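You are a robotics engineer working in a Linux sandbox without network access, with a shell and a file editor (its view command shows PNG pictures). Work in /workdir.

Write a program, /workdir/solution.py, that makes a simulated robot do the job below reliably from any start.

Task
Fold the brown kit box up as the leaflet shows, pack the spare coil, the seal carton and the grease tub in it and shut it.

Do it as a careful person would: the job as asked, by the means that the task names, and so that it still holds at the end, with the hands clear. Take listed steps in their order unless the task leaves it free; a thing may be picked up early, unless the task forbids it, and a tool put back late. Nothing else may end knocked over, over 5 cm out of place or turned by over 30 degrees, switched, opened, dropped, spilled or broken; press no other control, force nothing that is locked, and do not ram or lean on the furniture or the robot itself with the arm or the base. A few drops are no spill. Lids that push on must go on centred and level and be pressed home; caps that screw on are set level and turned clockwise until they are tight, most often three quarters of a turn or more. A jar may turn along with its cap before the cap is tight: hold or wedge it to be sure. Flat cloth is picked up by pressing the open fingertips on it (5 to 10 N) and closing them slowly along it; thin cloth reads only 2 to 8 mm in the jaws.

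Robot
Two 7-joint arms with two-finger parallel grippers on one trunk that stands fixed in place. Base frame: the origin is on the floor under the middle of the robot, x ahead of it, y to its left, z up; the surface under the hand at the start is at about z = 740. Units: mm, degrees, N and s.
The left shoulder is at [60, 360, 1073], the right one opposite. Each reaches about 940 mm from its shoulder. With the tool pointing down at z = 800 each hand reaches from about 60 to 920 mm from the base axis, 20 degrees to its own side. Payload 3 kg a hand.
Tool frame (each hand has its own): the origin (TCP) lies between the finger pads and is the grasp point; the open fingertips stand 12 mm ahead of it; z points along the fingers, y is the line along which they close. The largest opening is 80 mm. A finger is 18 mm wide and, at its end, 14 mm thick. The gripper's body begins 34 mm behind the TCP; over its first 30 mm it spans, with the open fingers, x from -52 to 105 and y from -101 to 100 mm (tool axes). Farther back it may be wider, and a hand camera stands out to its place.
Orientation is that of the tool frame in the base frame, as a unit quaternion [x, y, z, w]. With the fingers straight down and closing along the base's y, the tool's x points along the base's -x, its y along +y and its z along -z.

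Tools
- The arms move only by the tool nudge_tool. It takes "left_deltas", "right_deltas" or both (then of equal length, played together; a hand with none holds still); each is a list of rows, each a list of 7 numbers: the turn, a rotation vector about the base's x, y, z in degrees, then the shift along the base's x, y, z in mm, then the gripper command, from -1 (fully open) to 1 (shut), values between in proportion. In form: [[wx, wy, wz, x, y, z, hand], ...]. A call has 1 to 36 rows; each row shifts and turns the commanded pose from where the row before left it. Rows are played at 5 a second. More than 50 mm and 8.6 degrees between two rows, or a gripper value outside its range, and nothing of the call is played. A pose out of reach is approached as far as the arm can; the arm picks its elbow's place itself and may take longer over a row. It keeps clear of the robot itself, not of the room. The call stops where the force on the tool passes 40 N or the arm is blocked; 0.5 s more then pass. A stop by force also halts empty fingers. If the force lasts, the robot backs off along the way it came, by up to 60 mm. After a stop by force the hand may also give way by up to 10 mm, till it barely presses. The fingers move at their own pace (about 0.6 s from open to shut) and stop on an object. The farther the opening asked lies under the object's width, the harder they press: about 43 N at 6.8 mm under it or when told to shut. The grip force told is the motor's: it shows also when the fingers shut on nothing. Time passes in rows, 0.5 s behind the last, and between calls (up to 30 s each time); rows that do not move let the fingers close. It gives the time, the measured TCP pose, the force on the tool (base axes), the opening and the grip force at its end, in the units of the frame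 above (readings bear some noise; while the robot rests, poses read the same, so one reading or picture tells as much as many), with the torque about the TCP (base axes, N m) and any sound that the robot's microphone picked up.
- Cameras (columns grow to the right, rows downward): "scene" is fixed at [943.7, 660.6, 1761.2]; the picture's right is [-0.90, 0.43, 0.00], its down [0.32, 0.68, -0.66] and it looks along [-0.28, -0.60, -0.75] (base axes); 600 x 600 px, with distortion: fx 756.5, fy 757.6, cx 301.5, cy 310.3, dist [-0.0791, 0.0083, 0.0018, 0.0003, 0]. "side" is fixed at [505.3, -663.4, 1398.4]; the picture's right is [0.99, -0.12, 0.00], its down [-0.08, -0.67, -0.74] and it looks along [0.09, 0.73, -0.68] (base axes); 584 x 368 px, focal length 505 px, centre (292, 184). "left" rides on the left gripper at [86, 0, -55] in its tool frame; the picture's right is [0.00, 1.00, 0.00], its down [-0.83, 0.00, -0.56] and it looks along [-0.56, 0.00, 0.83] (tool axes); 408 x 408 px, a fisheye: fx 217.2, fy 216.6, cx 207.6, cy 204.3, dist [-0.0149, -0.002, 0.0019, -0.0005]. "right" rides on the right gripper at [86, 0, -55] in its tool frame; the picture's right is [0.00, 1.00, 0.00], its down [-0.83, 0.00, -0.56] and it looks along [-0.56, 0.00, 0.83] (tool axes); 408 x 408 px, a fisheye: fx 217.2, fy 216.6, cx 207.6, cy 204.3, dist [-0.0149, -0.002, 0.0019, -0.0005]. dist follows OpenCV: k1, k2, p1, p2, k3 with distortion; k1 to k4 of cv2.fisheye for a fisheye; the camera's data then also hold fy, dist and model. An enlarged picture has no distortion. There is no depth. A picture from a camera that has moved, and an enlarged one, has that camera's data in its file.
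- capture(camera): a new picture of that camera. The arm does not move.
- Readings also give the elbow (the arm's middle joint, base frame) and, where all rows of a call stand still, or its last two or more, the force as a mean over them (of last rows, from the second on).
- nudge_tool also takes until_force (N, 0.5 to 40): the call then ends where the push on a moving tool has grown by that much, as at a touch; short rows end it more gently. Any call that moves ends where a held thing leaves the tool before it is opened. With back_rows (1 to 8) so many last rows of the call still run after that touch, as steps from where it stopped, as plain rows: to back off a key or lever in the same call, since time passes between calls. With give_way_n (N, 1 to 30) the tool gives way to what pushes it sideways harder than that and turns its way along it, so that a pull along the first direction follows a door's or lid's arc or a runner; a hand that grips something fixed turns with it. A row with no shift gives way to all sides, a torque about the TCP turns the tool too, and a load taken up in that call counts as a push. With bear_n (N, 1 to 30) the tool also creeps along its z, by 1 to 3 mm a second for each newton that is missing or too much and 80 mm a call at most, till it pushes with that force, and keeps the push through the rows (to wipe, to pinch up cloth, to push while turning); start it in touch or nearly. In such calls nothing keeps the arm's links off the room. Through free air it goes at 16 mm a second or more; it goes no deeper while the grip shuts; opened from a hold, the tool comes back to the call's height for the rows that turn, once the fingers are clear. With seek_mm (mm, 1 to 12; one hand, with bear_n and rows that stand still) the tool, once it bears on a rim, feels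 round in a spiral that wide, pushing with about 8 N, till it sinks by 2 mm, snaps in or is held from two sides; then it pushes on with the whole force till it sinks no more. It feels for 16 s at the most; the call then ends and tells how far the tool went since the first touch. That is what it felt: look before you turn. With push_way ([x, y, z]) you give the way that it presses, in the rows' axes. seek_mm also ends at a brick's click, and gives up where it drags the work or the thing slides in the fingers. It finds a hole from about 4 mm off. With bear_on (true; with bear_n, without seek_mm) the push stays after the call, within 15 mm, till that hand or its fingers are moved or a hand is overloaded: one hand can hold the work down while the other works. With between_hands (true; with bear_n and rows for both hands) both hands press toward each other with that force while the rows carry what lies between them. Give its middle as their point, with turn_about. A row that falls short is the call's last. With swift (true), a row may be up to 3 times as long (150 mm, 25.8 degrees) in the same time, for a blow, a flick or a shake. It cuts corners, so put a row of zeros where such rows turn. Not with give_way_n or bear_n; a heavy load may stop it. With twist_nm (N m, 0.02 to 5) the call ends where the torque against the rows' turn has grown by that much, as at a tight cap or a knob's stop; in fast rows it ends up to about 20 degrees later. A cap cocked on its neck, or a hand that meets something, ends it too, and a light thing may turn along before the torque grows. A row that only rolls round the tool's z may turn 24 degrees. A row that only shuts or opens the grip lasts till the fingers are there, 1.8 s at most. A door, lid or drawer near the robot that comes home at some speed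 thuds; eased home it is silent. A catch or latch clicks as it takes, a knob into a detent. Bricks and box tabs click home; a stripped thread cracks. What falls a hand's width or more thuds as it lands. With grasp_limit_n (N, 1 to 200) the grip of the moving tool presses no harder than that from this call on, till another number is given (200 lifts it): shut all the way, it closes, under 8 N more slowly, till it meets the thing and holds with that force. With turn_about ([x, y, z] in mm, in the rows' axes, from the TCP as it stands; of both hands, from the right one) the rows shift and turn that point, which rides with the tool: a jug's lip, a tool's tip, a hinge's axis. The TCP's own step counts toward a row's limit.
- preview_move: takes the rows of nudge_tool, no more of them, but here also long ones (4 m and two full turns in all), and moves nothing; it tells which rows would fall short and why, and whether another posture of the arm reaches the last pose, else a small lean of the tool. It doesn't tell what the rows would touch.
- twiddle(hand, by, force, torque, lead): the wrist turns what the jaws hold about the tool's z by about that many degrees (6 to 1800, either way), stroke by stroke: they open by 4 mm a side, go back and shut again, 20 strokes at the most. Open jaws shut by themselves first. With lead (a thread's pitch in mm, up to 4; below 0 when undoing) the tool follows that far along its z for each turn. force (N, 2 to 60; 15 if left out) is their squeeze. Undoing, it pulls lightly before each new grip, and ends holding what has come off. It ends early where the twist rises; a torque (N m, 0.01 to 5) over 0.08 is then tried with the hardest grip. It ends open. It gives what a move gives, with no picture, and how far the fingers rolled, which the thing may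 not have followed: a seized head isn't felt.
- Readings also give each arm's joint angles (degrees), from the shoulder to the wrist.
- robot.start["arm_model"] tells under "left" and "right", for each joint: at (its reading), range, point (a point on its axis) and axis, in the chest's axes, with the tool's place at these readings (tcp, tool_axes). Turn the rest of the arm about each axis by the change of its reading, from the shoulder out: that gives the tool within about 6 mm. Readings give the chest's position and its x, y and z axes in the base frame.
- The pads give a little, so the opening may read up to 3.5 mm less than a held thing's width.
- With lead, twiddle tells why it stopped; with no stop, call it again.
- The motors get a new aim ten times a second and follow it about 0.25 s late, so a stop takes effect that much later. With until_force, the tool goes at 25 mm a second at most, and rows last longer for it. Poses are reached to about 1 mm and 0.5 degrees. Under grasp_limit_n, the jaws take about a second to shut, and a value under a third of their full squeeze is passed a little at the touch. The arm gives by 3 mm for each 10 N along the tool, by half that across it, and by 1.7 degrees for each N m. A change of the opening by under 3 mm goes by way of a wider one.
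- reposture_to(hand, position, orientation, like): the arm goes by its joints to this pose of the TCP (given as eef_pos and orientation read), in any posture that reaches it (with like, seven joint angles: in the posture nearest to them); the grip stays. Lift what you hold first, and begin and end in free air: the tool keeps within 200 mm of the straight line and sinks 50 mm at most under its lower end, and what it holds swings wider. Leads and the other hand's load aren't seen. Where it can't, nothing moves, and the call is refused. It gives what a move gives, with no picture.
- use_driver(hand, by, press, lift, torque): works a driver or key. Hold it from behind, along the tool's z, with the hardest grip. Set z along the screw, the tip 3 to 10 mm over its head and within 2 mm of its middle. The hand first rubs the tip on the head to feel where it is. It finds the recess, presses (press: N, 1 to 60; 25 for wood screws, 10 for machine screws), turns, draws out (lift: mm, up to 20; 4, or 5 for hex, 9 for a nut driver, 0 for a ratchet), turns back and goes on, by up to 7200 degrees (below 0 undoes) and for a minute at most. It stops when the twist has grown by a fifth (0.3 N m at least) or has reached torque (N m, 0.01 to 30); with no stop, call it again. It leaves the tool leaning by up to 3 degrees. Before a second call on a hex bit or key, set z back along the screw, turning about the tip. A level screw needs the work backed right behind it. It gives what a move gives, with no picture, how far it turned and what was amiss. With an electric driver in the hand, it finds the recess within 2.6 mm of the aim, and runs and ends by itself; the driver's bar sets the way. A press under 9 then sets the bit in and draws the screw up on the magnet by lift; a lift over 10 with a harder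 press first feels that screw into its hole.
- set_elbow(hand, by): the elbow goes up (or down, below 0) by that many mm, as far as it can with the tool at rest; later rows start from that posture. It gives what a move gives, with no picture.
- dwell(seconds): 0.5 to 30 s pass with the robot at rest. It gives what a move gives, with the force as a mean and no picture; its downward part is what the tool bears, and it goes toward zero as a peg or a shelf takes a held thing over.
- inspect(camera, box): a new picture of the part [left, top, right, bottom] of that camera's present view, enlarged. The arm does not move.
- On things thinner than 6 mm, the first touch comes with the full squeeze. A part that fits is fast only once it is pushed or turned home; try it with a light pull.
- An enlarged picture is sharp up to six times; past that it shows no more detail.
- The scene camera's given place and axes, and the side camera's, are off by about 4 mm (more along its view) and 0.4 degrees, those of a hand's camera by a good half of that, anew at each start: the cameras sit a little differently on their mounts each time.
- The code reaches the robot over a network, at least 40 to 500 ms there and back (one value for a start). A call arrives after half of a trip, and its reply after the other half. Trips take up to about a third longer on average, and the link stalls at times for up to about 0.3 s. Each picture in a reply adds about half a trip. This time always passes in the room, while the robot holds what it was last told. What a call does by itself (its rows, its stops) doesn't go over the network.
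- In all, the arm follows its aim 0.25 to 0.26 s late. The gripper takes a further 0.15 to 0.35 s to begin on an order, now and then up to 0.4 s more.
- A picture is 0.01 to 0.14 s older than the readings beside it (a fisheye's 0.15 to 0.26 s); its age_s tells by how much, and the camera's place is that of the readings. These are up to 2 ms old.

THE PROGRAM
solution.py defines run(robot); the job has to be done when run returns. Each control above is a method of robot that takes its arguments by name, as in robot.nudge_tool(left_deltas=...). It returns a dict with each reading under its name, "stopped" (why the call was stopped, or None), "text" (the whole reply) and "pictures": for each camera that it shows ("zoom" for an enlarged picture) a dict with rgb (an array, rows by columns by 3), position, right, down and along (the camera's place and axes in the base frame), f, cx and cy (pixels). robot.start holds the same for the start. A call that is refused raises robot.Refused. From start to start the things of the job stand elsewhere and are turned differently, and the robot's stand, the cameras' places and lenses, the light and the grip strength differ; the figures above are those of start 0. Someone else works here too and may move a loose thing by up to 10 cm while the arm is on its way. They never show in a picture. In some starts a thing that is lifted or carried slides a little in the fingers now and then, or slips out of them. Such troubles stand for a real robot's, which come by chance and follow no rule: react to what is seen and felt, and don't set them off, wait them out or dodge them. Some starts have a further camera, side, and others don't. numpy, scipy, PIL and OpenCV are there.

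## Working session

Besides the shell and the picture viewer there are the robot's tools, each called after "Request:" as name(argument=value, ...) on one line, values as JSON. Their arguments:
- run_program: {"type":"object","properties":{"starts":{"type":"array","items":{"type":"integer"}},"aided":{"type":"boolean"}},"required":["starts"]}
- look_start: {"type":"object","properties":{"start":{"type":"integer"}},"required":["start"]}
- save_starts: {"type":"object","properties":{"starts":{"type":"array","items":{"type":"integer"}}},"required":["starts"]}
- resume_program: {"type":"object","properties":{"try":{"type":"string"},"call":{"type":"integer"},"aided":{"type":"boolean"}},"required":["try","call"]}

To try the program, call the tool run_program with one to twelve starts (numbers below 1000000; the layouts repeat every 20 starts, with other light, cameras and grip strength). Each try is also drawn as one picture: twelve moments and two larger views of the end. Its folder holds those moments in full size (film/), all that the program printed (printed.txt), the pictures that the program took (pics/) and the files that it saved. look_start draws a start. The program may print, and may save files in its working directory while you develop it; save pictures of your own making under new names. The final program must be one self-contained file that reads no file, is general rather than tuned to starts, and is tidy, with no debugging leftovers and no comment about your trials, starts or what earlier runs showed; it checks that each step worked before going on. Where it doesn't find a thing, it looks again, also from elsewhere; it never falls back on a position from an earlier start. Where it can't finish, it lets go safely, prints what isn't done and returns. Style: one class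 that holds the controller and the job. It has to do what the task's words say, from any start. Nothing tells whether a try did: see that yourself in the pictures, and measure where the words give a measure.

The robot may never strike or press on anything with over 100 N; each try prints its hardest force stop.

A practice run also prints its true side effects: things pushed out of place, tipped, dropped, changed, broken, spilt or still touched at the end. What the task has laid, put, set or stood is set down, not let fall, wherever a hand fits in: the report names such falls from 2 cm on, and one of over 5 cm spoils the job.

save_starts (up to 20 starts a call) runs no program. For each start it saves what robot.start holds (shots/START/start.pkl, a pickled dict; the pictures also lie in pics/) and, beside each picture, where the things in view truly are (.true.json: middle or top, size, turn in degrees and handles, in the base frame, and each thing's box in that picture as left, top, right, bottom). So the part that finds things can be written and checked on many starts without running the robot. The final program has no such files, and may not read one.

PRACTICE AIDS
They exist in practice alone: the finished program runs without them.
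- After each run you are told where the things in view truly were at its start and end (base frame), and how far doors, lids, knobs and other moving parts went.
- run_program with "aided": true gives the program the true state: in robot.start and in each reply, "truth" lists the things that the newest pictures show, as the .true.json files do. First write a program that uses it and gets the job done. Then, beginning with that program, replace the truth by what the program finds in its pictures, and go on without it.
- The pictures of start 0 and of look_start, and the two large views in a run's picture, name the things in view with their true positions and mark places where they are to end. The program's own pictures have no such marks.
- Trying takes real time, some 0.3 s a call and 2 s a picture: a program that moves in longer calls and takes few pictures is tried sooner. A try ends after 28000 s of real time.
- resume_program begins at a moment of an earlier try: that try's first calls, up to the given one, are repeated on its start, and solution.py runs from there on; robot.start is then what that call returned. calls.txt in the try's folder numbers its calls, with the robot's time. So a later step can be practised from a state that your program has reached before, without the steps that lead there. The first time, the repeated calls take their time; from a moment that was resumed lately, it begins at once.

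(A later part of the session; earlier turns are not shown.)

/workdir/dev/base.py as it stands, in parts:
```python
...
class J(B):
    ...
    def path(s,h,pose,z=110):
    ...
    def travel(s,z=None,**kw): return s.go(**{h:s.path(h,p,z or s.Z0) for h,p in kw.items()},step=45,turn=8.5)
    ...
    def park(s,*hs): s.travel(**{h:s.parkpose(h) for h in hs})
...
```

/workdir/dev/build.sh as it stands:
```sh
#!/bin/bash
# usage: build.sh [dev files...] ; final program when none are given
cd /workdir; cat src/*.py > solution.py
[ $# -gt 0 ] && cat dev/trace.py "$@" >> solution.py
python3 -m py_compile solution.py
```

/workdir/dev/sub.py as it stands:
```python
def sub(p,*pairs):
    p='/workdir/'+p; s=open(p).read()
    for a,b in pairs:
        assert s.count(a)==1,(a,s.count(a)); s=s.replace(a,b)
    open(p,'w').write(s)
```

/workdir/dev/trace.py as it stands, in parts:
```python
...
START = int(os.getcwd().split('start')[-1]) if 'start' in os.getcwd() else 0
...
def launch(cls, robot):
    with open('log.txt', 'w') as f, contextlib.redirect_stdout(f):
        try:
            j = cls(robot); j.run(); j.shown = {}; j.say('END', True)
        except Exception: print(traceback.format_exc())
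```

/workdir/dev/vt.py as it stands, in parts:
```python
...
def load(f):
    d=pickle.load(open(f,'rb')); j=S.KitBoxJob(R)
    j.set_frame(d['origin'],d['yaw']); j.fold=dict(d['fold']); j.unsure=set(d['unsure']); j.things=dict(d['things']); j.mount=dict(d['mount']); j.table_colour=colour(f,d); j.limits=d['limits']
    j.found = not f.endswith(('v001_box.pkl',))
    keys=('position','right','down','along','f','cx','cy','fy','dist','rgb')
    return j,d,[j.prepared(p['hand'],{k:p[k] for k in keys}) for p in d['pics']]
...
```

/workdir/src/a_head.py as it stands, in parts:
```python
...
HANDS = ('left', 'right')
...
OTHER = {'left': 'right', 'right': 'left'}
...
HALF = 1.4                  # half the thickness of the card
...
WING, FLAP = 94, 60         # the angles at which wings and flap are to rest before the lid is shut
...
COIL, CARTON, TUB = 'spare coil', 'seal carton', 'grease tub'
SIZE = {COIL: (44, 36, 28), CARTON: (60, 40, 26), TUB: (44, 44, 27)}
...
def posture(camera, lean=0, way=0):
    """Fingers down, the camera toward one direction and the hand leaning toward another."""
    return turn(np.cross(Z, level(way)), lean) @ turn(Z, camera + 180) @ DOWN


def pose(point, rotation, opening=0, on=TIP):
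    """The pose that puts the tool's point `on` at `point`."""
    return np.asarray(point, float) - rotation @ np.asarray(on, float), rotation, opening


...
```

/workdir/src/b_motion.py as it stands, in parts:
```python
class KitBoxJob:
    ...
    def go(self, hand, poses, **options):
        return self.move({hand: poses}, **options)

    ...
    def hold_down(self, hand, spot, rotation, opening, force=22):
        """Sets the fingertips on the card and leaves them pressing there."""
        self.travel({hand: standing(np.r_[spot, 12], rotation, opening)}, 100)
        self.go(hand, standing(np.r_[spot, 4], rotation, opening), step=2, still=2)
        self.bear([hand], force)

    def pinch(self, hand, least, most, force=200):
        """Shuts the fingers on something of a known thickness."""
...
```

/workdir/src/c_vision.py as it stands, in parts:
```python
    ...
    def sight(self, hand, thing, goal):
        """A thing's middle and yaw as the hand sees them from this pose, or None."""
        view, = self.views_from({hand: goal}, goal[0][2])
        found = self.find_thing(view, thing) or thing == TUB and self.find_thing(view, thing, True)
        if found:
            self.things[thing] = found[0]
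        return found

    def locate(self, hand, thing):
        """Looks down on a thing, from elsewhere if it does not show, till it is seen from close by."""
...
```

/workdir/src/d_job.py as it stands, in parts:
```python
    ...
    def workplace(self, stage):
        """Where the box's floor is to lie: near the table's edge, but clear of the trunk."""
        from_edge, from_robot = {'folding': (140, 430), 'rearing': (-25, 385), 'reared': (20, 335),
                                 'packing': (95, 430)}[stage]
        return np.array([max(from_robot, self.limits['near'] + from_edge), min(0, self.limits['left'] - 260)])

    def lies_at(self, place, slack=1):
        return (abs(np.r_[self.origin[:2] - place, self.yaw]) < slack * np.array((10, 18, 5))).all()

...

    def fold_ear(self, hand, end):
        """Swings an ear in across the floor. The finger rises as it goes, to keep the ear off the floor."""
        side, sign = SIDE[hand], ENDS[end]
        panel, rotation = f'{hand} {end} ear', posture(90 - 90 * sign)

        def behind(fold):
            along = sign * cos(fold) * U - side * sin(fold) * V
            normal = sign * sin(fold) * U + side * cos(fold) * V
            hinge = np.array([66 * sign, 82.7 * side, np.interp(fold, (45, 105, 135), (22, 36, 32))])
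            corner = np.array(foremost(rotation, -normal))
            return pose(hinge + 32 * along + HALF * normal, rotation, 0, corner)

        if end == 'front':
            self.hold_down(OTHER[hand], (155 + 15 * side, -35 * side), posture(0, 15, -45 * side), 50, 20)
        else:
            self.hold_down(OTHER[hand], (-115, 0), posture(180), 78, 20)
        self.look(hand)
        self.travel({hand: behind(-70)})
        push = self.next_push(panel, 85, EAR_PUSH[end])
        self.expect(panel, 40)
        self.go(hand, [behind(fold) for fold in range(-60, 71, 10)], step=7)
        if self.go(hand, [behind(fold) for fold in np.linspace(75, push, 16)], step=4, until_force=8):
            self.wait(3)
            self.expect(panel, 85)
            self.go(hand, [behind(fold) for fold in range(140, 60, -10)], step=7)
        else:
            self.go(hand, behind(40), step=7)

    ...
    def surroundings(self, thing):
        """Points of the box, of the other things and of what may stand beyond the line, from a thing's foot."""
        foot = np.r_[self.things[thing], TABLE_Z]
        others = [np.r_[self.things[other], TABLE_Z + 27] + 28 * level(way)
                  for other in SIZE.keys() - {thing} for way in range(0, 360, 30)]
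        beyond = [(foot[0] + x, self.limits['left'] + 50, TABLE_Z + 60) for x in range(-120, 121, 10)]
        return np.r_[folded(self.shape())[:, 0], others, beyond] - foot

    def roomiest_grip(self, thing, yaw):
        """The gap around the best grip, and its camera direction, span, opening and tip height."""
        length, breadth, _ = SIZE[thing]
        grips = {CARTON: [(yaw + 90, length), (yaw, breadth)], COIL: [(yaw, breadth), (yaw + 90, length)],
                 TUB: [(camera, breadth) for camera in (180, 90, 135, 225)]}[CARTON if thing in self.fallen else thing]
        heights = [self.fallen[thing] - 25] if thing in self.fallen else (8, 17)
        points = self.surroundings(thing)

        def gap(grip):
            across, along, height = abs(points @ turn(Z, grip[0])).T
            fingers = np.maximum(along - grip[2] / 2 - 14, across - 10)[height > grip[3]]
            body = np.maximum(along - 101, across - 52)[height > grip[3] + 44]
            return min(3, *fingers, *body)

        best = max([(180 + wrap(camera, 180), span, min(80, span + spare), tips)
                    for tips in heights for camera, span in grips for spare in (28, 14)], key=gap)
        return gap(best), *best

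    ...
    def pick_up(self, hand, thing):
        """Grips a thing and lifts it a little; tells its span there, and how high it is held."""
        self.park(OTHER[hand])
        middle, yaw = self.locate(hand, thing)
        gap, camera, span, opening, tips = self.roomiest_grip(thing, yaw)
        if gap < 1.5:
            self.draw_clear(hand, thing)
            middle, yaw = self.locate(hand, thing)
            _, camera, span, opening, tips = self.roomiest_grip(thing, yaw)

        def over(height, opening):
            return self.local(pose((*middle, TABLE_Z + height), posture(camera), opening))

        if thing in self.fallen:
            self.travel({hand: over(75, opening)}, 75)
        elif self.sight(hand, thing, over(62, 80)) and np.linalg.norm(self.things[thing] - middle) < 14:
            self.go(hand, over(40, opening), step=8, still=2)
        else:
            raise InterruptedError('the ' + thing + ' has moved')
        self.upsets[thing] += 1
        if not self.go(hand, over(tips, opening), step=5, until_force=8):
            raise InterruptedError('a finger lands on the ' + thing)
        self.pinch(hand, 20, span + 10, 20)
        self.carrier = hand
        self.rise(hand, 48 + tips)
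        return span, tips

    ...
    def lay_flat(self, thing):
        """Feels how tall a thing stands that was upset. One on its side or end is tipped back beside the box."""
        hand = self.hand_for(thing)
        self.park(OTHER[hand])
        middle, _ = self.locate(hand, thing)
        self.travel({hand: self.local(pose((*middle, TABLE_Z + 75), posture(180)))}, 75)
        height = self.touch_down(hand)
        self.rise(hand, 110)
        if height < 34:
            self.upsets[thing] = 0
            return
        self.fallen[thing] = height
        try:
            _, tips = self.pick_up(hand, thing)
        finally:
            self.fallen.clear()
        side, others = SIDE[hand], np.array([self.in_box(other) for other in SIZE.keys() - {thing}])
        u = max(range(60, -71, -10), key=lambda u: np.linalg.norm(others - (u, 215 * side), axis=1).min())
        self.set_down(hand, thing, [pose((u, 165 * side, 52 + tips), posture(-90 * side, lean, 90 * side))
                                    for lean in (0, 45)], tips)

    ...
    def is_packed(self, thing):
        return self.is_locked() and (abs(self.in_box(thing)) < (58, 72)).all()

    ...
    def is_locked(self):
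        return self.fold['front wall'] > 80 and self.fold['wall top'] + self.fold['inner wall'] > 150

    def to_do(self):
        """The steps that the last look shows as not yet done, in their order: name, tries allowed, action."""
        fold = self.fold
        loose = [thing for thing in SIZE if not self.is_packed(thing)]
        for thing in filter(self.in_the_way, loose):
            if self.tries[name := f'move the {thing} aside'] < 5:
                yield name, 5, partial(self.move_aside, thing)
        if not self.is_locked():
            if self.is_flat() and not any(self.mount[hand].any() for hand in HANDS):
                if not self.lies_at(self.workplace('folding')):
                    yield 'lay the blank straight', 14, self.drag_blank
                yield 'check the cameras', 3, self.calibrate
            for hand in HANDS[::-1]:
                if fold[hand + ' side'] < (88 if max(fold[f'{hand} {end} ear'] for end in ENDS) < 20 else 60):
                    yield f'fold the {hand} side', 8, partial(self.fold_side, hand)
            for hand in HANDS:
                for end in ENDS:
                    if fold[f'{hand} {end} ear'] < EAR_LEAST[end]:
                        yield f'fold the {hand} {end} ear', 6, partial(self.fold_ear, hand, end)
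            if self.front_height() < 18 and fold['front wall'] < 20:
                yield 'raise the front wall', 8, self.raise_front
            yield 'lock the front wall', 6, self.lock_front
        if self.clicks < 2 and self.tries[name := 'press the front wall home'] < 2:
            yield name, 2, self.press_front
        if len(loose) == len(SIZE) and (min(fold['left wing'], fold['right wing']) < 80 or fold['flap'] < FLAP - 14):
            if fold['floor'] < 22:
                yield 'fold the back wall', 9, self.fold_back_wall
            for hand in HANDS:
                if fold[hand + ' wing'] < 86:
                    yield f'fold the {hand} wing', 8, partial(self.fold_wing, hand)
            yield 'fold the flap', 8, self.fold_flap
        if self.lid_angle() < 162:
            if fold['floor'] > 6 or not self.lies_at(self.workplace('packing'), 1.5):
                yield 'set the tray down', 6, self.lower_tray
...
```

```bash
cd /workdir; sed -n 75,130p runs/069_start512/log.txt | cut -c1-200 | grep -v release; head -3 runs/069_start512/calls.txt | cut -c1-300; ls dev; grep -h -A7 '## fold the right back ear' runs/069_start51[0345]/log.txt | cut -c1-120 | grep -v ' v[0-9]'; python3 -c "
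import pickle,glob
d=pickle.load(open(sorted(glob.glob('shots/*/start.pkl'))[0],'rb'));m=d['arm_model']['right']
for k in m: print(k,m[k])"
```

```text
reset right [ 77. -15.] 4
587    v17 n2 1.00 d-0,-0,0 rbe=64/63
reset left [106.  20.] -1
594 ## fold the right back ear AGAIN @448,-45,5 sw-1,3 | | d-0,-0,0 
607    v18 n1 0.86 d-0,-1,1
622 fold_ear:866 | rbe=74 | d-0,-1,1 L-2,3,19
628 !m fold_ear:867 out of reachow 15 (row 15: the arm would meet the other arm; short by 3.0 mm and 0.0 degrees)[ 60. -41.  35.]sw8,-31 | rbe=117 | d-0,-1,1 L-2,2,20
reset left [27.  5.] -1
reset right [139. -27.] 5
653    v19 n2 1.00 d-0,0,0 rbe=67/66
653 ## fold the right back ear AGAIN @448,-45,5 sw-0,3 | | d-0,0,0 
669    v20 n1 0.85 d-0,-1,1
685 fold_ear:866 | rbe=72 | d-0,-1,1 L-4,5,19
691 !m fold_ear:867 out of reachow 15 (row 15: the arm would meet the other arm; short by 3.0 mm and 0.0 degrees)[ 61. -41.  36.]sw2,-32 | rbe=115 | d-0,-1,1 L-4,5,21
reset left [11.  2.] 2
reset right [142. -29.] 5
714    v21 n2 1.00 d0,-0,1 rbe=68/66
714 ## fold the right back ear AGAIN @449,-45,4 sw0,3 | | d0,-0,1 
734    v22 n1 0.86 d-0,-1,1
749 fold_ear:866 | rbe=72 | d-0,-1,1 L-2,5,19
755 !m fold_ear:867 out of reachow 14 (row 14: the arm would meet the other arm; short by 3.0 mm and 0.0 degrees)[ 64. -40.  35.]sw-0,-21 | rbe=110 | d-0,-1,1 L-3,5,21
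reset right [ 67. -13.] 4
778    v23 n2 1.00 d-0,-1,1 rbe=68/66
778 ## fold the right back ear AGAIN @449,-45,4 sw0,3 | | d-0,-1,1 
794    v24 n1 0.86 d-1,-1,1
810 fold_ear:866 | rbe=71 | d0,-1,1 L-4,4,19
815 !m fold_ear:867 out of reachow 14 (row 14: the arm would meet the other arm; short by 4.0 mm and 0.0 degrees)[ 64. -39.  35.]sw-2,-21 | rbe=109 | d0,-1,1 L-4,3,20
1 3.9 s nudge_tool
2 4.3 s capture
3 4.9 s capture
base.py
binj.sh
build.sh
cam.py
e.py
e1.py
e2.py
e3.py
e4.py
e5.py
e6.py
e7.py
fails.sh
final_056.py
final_058.py
final_062.py
final_066.py
fk.py
last.py
late.py
log.sh
lv.py
mk.sh
mont.py
over.py
pm.py
pv.py
reg.py
src_046
src_047
src_050
src_052
src_056
src_057
src_062
src_066
steps.py
stub.py
sub.py
t1.py
t2.py
trace.py
tt.py
vb.py
vc.py
ve.py
ve2.py
vi.py
vo.py
vo2.py
vs.py
vt.py
457 ## fold the right back ear @503,-9,0 sw2,2 | | d-0,0,-0 
482 fold_ear:866 | bw=-4 rbe=67 | d-0,-0,-0 L-2,4,16
488 fold_ear:867 | bw=0 rbe=153 rs=85 | d0,-0,-0 L-3,5,17
495 fold_ear:870 | rbe=87 | d0,-0,-0 L-2,4,18
504 ## fold the right front ear @503,-9,0 sw1,3 | | d-0,0,-0 
--
452 ## fold the right back ear @559,-59,-1 sw3,-1 | | d-0,-1,0 
484 fold_ear:866 | bw=-4 rbe=70 | d-0,-1,0 L-2,5,20
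492 fold_ear:867 | bw=0 rbe=150 rs=83 | d-0,-1,0 L-2,5,20
500 fold_ear:870 | rbe=87 | d-0,-1,0 L-1,5,21
reset right [80. 16.] -3
516 ## fold the right front ear @559,-60,-1 sw1,-3 | | d-0,-1,0 
--
453 ## fold the right back ear @503,4,1 sw2,3 | | d0,-0,-0 
486 fold_ear:866 | bw=-4 rbe=66 | d-1,-1,-0 L-3,4,19
493 fold_ear:867 | bw=0 rbe=153 rs=85 | d-1,-1,-0 L-2,5,20
502 fold_ear:870 | rbe=89 | d-1,-1,-0 L-3,4,20
514 ## fold the right front ear @503,4,1 sw1,4 | | d-0,-0,-0 
--
460 ## fold the right back ear @452,-12,-1 sw-1,-0 | | d1,-0,-0 
489 fold_ear:866 | bw=-4 rbe=67 | d0,-1,0 L-3,5,19
496 fold_ear:867 | bw=0 rbe=153 rs=85 | d0,-1,0 L-3,6,19
504 fold_ear:870 | rbe=88 | d0,-1,0 L-3,5,18
515 ## fold the right front ear @453,-12,-1 sw-1,-4 | | d0,-0,-0 
at [8.39, -6.06, 5.48, 132.9, 0.72, 53.13, 13.38]
range [[-164.0, 164.0], [-99.0, 99.0], [-164.0, 164.0], [6.0, 174.0], [-164.0, 164.0], [-33.0, 179.0], [-209.0, 119.0]]
point [[60.0, -360.0, 0.0], [60.0, -360.0, 0.0], [27.0, -364.9, 314.2], [106.6, -345.2, 322.9], [453.4, -261.5, 158.5], [453.4, -261.5, 158.5], [539.0, -241.1, 51.5]]
axis [[0.0, 0.0, 1.0], [-0.1459, 0.9893, 0.0], [-0.1044, -0.0154, 0.9944], [-0.2392, 0.9709, -0.0101], [0.7782, 0.1855, -0.6], [-0.2318, 0.9728, 0.0], [0.0, 0.0, -1.0]]
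slides [False, False, False, False, False, False, False]
tcp [539.0, -241.1, -48.5]
tool_axes [[-1.0, -0.0003, 0.0], [-0.0003, 1.0, 0.0], [0.0, 0.0, -1.0]]
```

```bash
cd /workdir; for s in 516 518; do echo == $s; awk '/## pack/{p=1} p' runs/069_start$s/log.txt | grep -E '##|!!|DROP|NOW|!m|touch' | sed 's/ @.*//; s/ w=.*//; s/\.0//g; s/spare //; s/grease //; s/seal //; s/^[0-9]* //' | tr '\n' ';' | sed 's/;##/\n##/g' | cut -c1-200 | uniq | head -42; done
```

```text
== 516
## pack the coil;DROP coil [32. 70. 72.];!! injected;  NOW coil ([31, 55, 21], 41, 90) [35. 41.] 1
## lay the coil flat;!! touch 39.1 0.1;!! gap coil [ -9. 180.  36.  64.  14.];!! touch 40.9 0;touch 20.1 27.7;  NOW coil ([-65, 138, 18], -118, 90) [-66. 143.] 1
## move the coil aside AGAIN;touch 8.6 28;  NOW coil ([-61, 218, 18], 94, 90) [-61. 213.] 1
## lay the coil flat AGAIN;!! touch 36.3 0;!! touch 22.8 27.7;  NOW coil ([-65, 138, 18], -41, 90) [-66. 143.] 1
## move the coil aside AGAIN;touch 8.2 28;  NOW coil ([-63, 219, 18], 94, 90) [-63. 214.] 1
## lay the coil flat AGAIN;!! touch 36.2 0.1;!! touch 22.2 27.9;  NOW coil ([-66, 140, 18], -121, 90) [-67. 145.] 1
## move the coil aside AGAIN;touch 8.3 28;  NOW coil ([-63, 218, 18], 94, 90) [-63. 212.] 1
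## lay the coil flat AGAIN;!! touch 36.2 0;!! touch 21.6 28.1;  NOW coil ([-70, 141, 18], -72, 90) [-71. 147.] 1
## move the coil aside AGAIN;touch 7.4 27.8;  NOW coil ([-72, 218, 18], 94, 90) [-71. 213.] 1
## lay the coil flat AGAIN;!! touch 36.3 0;!! touch 21.5 27.8;  NOW coil ([-68, 141, 18], -105, 90) [-68. 147.] 1
## lay the coil flat AGAIN;!! touch 36.4 0.2;!! the coil has slipped out;  NOW coil ([-69, 159, 18], 0, 90) [-75. 163.] 2
## lay the coil flat AGAIN;!! touch 36.1 0.1;touch 16.2 44;  NOW coil ([-70, 178, 14], 90, 180) [-71. 180.] 2
## lay the coil flat AGAIN;!! touch 28.1 0;  NOW coil ([-70, 177, 14], 90, 180) [-75. 180.] 0
## pack the coil AGAIN;DROP coil [32. 85. 72.];!! injected;  NOW coil ([-4, 138, 18], -127, 90) [-11. 138.] 1
## pack the coil AGAIN;touch 10.8 28;  NOW coil ([34, 36, 21], -174, 90) [29. 30.] 1
## pack the carton;DROP carton [-24.  69.  72.];!! injected;  NOW carton ([-23, 41, 33], -169, 90) [-33.  17.] 1
## lay the carton flat;!! touch 63.2 0.1;!! gap carton [ -6. 180.  40.  54.  38.];!! touch 64.9 0;!! gap carton [ -6. 177.  40.  54.  38.];!! a finger lands on the carton;  NOW carton ([-22, 42, 33], 
## lay the carton flat AGAIN;!! touch 63.2 0.1;!! gap carton [ -6. 180.  40.  54.  38.];!! touch 65 0.1;!! gap carton [ -6. 176.  40.  54.  38.];!! a finger lands on the carton;  NOW carton ([-23, 42,
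## lay the carton flat AGAIN;!! touch 63.2 0.2;!! gap carton [ -6. 180.  40.  54.  38.];!! touch 65 0;!! gap carton [ -5. 176.  40.  54.  38.];!! a finger lands on the carton;  NOW carton ([-23, 42, 3
## lay the carton flat AGAIN;!! touch 63.1 0;!! gap carton [ -7. 180.  40.  54.  38.];!! touch 65 0.1;!! a finger lands on the carton;  NOW carton ([-3, 43, 39], 178, 90) [-2. 14.] 5
## lay the carton flat AGAIN;!! touch 75 0.1;!! touch 48.1 42.3;  NOW carton ([-62, 154, 34], -62, 136) [-58. 168.] 5
## move the carton aside AGAIN;touch 8.6 58.9;  NOW carton ([-53, 210, 13], 0, 180) [-52. 211.] 5
## lay the carton flat AGAIN;!! touch 26.3 0;  NOW carton ([-54, 209, 13], 0, 180) [-52. 211.] 0
## pack the carton AGAIN;touch 10.5 58.7;  NOW carton ([-22, 0, 16], 90, 180) [-23.   1.] 0
## pack the tub;DROP tub [ 32. -80.  72.];!! injected;  NOW tub ([31, -66, 25], 12, 85) [ 30. -49.] 1
## lay the tub flat;!! touch 46.9 0;!! gap tub [ -9. 180.  44.  72.  22.];!! touch 48.1 0;!! gap tub [ -2. 135.  44.  72.  22.];!! the tub has slipped out;  NOW tub ([61, -159, 13], -120, 180) [  60. 
## move the tub aside;!! the tub has moved;  NOW tub ([61, -159, 13], -120, 180) [  60. -159.] 2
## move the tub aside AGAIN;!! the tub has moved;  NOW tub ([61, -158, 13], -120, 180) [  60. -158.] 2
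## move the tub aside AGAIN;!! the tub has moved;  NOW tub ([61, -159, 13], -120, 180) [  60. -158.] 2
## move the tub aside AGAIN;!! the tub has moved;  NOW tub ([61, -159, 13], -120, 180) [  60. -160.] 2
## lay the tub flat AGAIN;!! touch 27.3 0;  NOW tub ([61, -159, 13], -120, 180) [  61. -159.] 0
## pack the tub AGAIN;!! the tub has moved;  NOW tub ([61, -159, 13], -120, 180) [  60. -158.] 0
## pack the tub AGAIN;!! the tub has moved;  NOW tub ([61, -158, 13], -120, 180) [  60. -158.] 0
## pack the tub AGAIN;!! the tub has moved;  NOW tub ([61, -159, 13], -120, 180) [  59. -158.] 0
## pack the tub AGAIN;!! the tub has moved;  NOW tub ([61, -159, 13], -120, 180) [  60. -158.] 0
## pack the tub AGAIN;!! the tub has moved;  NOW tub ([60, -159, 13], -120, 180) [  59. -158.] 0
## pack the tub AGAIN;!! the tub has moved;  NOW tub ([61, -159, 13], -120, 180) [  60. -158.] 0
## pack the tub AGAIN;!! the tub has moved;  NOW tub ([61, -159, 13], -120, 180) [  60. -158.] 0;
== 518
## pack the coil;DROP coil [32. 74. 72.];!! injected;  NOW coil ([26, 59, 21], 43, 90) [31. 41.] 1
## lay the coil flat;!! touch 39 0.1;!! gap coil [-10. 180.  36.  64.  14.];!! touch 41 0.1;touch 19.7 27.9;  NOW coil ([-70, 138, 18], -24, 90) [-72. 143.] 1
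## move the coil aside AGAIN;touch 8.4 28;  NOW coil ([-55, 219, 18], 95, 90) [-56. 213.] 1
## lay the coil flat AGAIN;!! touch 36.1 0;touch 19.4 28;  NOW coil ([-66, 141, 18], -120, 90) [-69. 146.] 1
## move the coil aside AGAIN;touch 8.3 28.1;  NOW coil ([-56, 220, 18], 94, 90) [-57. 213.] 1
## lay the coil flat AGAIN;touch 0.4 0.3;  NOW coil ([12, 240, 18], 98, 90) [ 11. 234.] 0
## pack the coil AGAIN;!! the coil has moved;  NOW coil ([12, 240, 18], 98, 90) [ 11. 234.] 0
## pack the coil AGAIN;!! the coil has moved;  NOW coil ([13, 240, 18], 98, 90) [ 11. 235.] 0
## pack the coil AGAIN;!! the coil has moved;  NOW coil ([12, 240, 18], 98, 90) [ 12. 234.] 0
## pack the coil AGAIN;!! the coil has moved;  NOW coil ([12, 240, 18], 98, 90) [ 10. 234.] 0
## pack the coil AGAIN;touch 10.9 27.8;  NOW coil ([28, 36, 21], 23, 90) [32. 27.] 0
## pack the carton;DROP carton [-24.  92.  72.];!! injected;  NOW carton ([-25, 116, 30], 156, 90) [-34. 102.] 1
## move the carton aside AGAIN;!! the carton has moved;  NOW carton ([-25, 116, 30], 156, 90) [-34. 102.] 1
## move the carton aside AGAIN;!! the carton has moved;  NOW carton ([-24, 116, 30], 156, 90) [-34. 102.] 1
## move the carton aside AGAIN;!! the carton has moved;  NOW carton ([-25, 116, 30], 156, 90) [-34. 102.] 1
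## move the carton aside AGAIN;!! the carton has moved;  NOW carton ([-24, 116, 30], 156, 90) [-34. 102.] 1
## lay the carton flat;!! touch 60.1 0.2;!! touch 34.9 39.1;  NOW carton ([-69, 182, 13], 90, 180) [-70. 182.] 1
## lay the carton flat AGAIN;!! touch 26.2 0;  NOW carton ([-69, 182, 13], 90, 180) [-71. 182.] 0
## pack the carton AGAIN;touch 10.2 59.1;  NOW carton ([-21, 1, 16], 90, 180) [-23.  -2.] 0
## pack the tub;DROP tub [ 32. -80.  72.];!! injected;  NOW tub ([31, -64, 25], 1, 85) [ 31. -51.] 1
## lay the tub flat;!! touch 46.6 0;!! gap tub [ -8. 174.  44.  72.  22.];!! touch 48.5 0;!! gap tub [ -3. 180.  44.  72.  22.];!! a finger lands on the tub;  NOW tub ([25, -29, 16], 0, 180) [ 24. -29
## lay the tub flat AGAIN;!! touch 30.2 0.1;  NOW tub ([25, -29, 16], 0, 180) [ 27. -30.] 0
## shut the lid;
```

```bash
cd /workdir; python3 - <<'E'
import sys; sys.path.insert(0,'dev')
from sub import sub
sub('src/d_job.py',
("self.hold_down(OTHER[hand], (-115, 0), posture(180), 78, 20)","self.hold_down(OTHER[hand], (-115, -22 * side), posture(180), 78, 20)"),
('''    def fold_ear(self, hand, end):
''','''    def draw_back(self):
        """Takes a blank that has been shoved back to its workplace, by its right side, which stands."""
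        def astride(height, opening):
            return pose((0, -81.5, height), posture(0), opening)

        self.park('left')
        self.travel({'right': astride(70, 50)})
        self.go('right', astride(14, 50), step=8, still=1)
        self.pinch('right', 1, 5)
        self.set_frame(self.workplace('folding'), 0)
        self.go('right', astride(14, 0), step=4, swing=1, still=2)

    def fold_ear(self, hand, end):
'''),
('''        grips = {CARTON: [(yaw + 90, length), (yaw, breadth)], COIL: [(yaw, breadth), (yaw + 90, length)],
                 TUB: [(camera, breadth) for camera in (180, 90, 135, 225)]}[CARTON if thing in self.fallen else thing]
        heights = [self.fallen[thing] - 25] if thing in self.fallen else (8, 17)
        points = self.surroundings(thing)
''','''        lengthwise, crosswise = (yaw + 90, length), (yaw, breadth)
        if thing in self.fallen:
            heights, grips = [self.fallen[thing] - 25], [lengthwise] + [crosswise] * int(self.is_packed(thing))
        elif thing == TUB:
            heights, grips = (8, 17), [(camera, breadth) for camera in (180, 90, 135, 225)]
        else:
            heights, grips = (8, 17), [lengthwise, crosswise] if thing == CARTON else [crosswise, lengthwise]
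        points = self.surroundings(thing)
'''),
('''        if thing in self.fallen:
            self.travel({hand: over(75, opening)}, 75)
        elif self.sight(hand, thing, over(62, 80)) and np.linalg.norm(self.things[thing] - middle) < 14:
            self.go(hand, over(40, opening), step=8, still=2)
        else:
''','''        def confirms(found):
            return found and np.linalg.norm(found[0] - middle) < 14

        if thing not in self.fallen and confirms(self.sight(hand, thing, over(62, 80))):
            self.go(hand, over(40, opening), step=8, still=2)
        elif confirms(self.locate(hand, thing)):
            self.travel({hand: over(75, opening)}, 75)
        else:
'''),
('''"""Feels how tall a thing stands that was upset. One on its side or end is tipped back beside the box."""''',
 '''"""Feels how tall a thing stands that was upset. One too tall for the lid is laid down beside the box."""'''),
('''        if height < 34:
            self.upsets[thing] = 0
''','''        if height < 20:
            raise InterruptedError('the ' + thing + ' has moved')
        if height < 38 + 2 * HALF * self.is_packed(thing):
            self.upsets[thing] = 0
'''),
('''        for thing in filter(self.in_the_way, loose):
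            if self.tries[name := f'move the {thing} aside'] < 5:
''','''        lid_ready = min(fold['left wing'], fold['right wing']) > 80 and fold['flap'] > FLAP - 14
        folding = len(loose) == len(SIZE) and not lid_ready
        for thing in filter(self.in_the_way, loose):
            if folding and self.tries[name := f'move the {thing} aside'] < 5:
'''),
('''        if len(loose) == len(SIZE) and (min(fold['left wing'], fold['right wing']) < 80 or fold['flap'] < FLAP - 14):
''','''        if folding:
'''),
('''            for hand in HANDS[::-1]:
                if fold[hand + ' side']''','''            if fold['right side'] > 70 and not self.lies_at(self.workplace('folding'), 2):
                if fold['front wall'] < 45 and self.tries[name := 'draw the blank back'] < 4:
                    yield name, 4, self.draw_back
            for hand in HANDS[::-1]:
                if fold[hand + ' side']'''))
E
cat > dev/e8.py <<'E'
class T8(Trace):
    most_fails = 12; off_place = None; shoved = 0
    # (dx, dy, yaw, when)
    PLAN = [(5, -33, 8), (5, 33, -8), (10, -45, 5), (15, -70, 14), (0, 50, -12), (30, -20, -14), (5, -33, -8), (5, 33, 8)][START % 8]
    def set_frame(s, middle, yaw):
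        if s.off_place: middle, yaw = np.add(middle, s.PLAN[:2]), s.PLAN[2]; s.off_place = None
        super().set_frame(middle, yaw)
    def shove(s):
        s.shoved = 1; s.off_place = True; s.draw_back()
    def to_do(s):
        if not s.shoved and s.fold['left side' if START % 3 else 'right side'] > 88: yield 'SHOVE', 2, s.shove
        if s.is_locked() and s.clicks > 1: return
        yield from super().to_do()
def run(robot): launch(T8, robot)
E
dev/build.sh dev/e8.py && echo ok; cat dev/fails.sh
```

```text
ok
#!/bin/bash
for d in "$@"; do echo == $d; grep -E '!!|!m|~g|AGAIN|not done|Error|\?v|is folded|^  File' $d/log.txt | grep -v 'straight AGAIN' | sed -e 's/array//g' -e 's/  */ /g' -e 's/| | //' | cut -c1-${W:-170}; done
```

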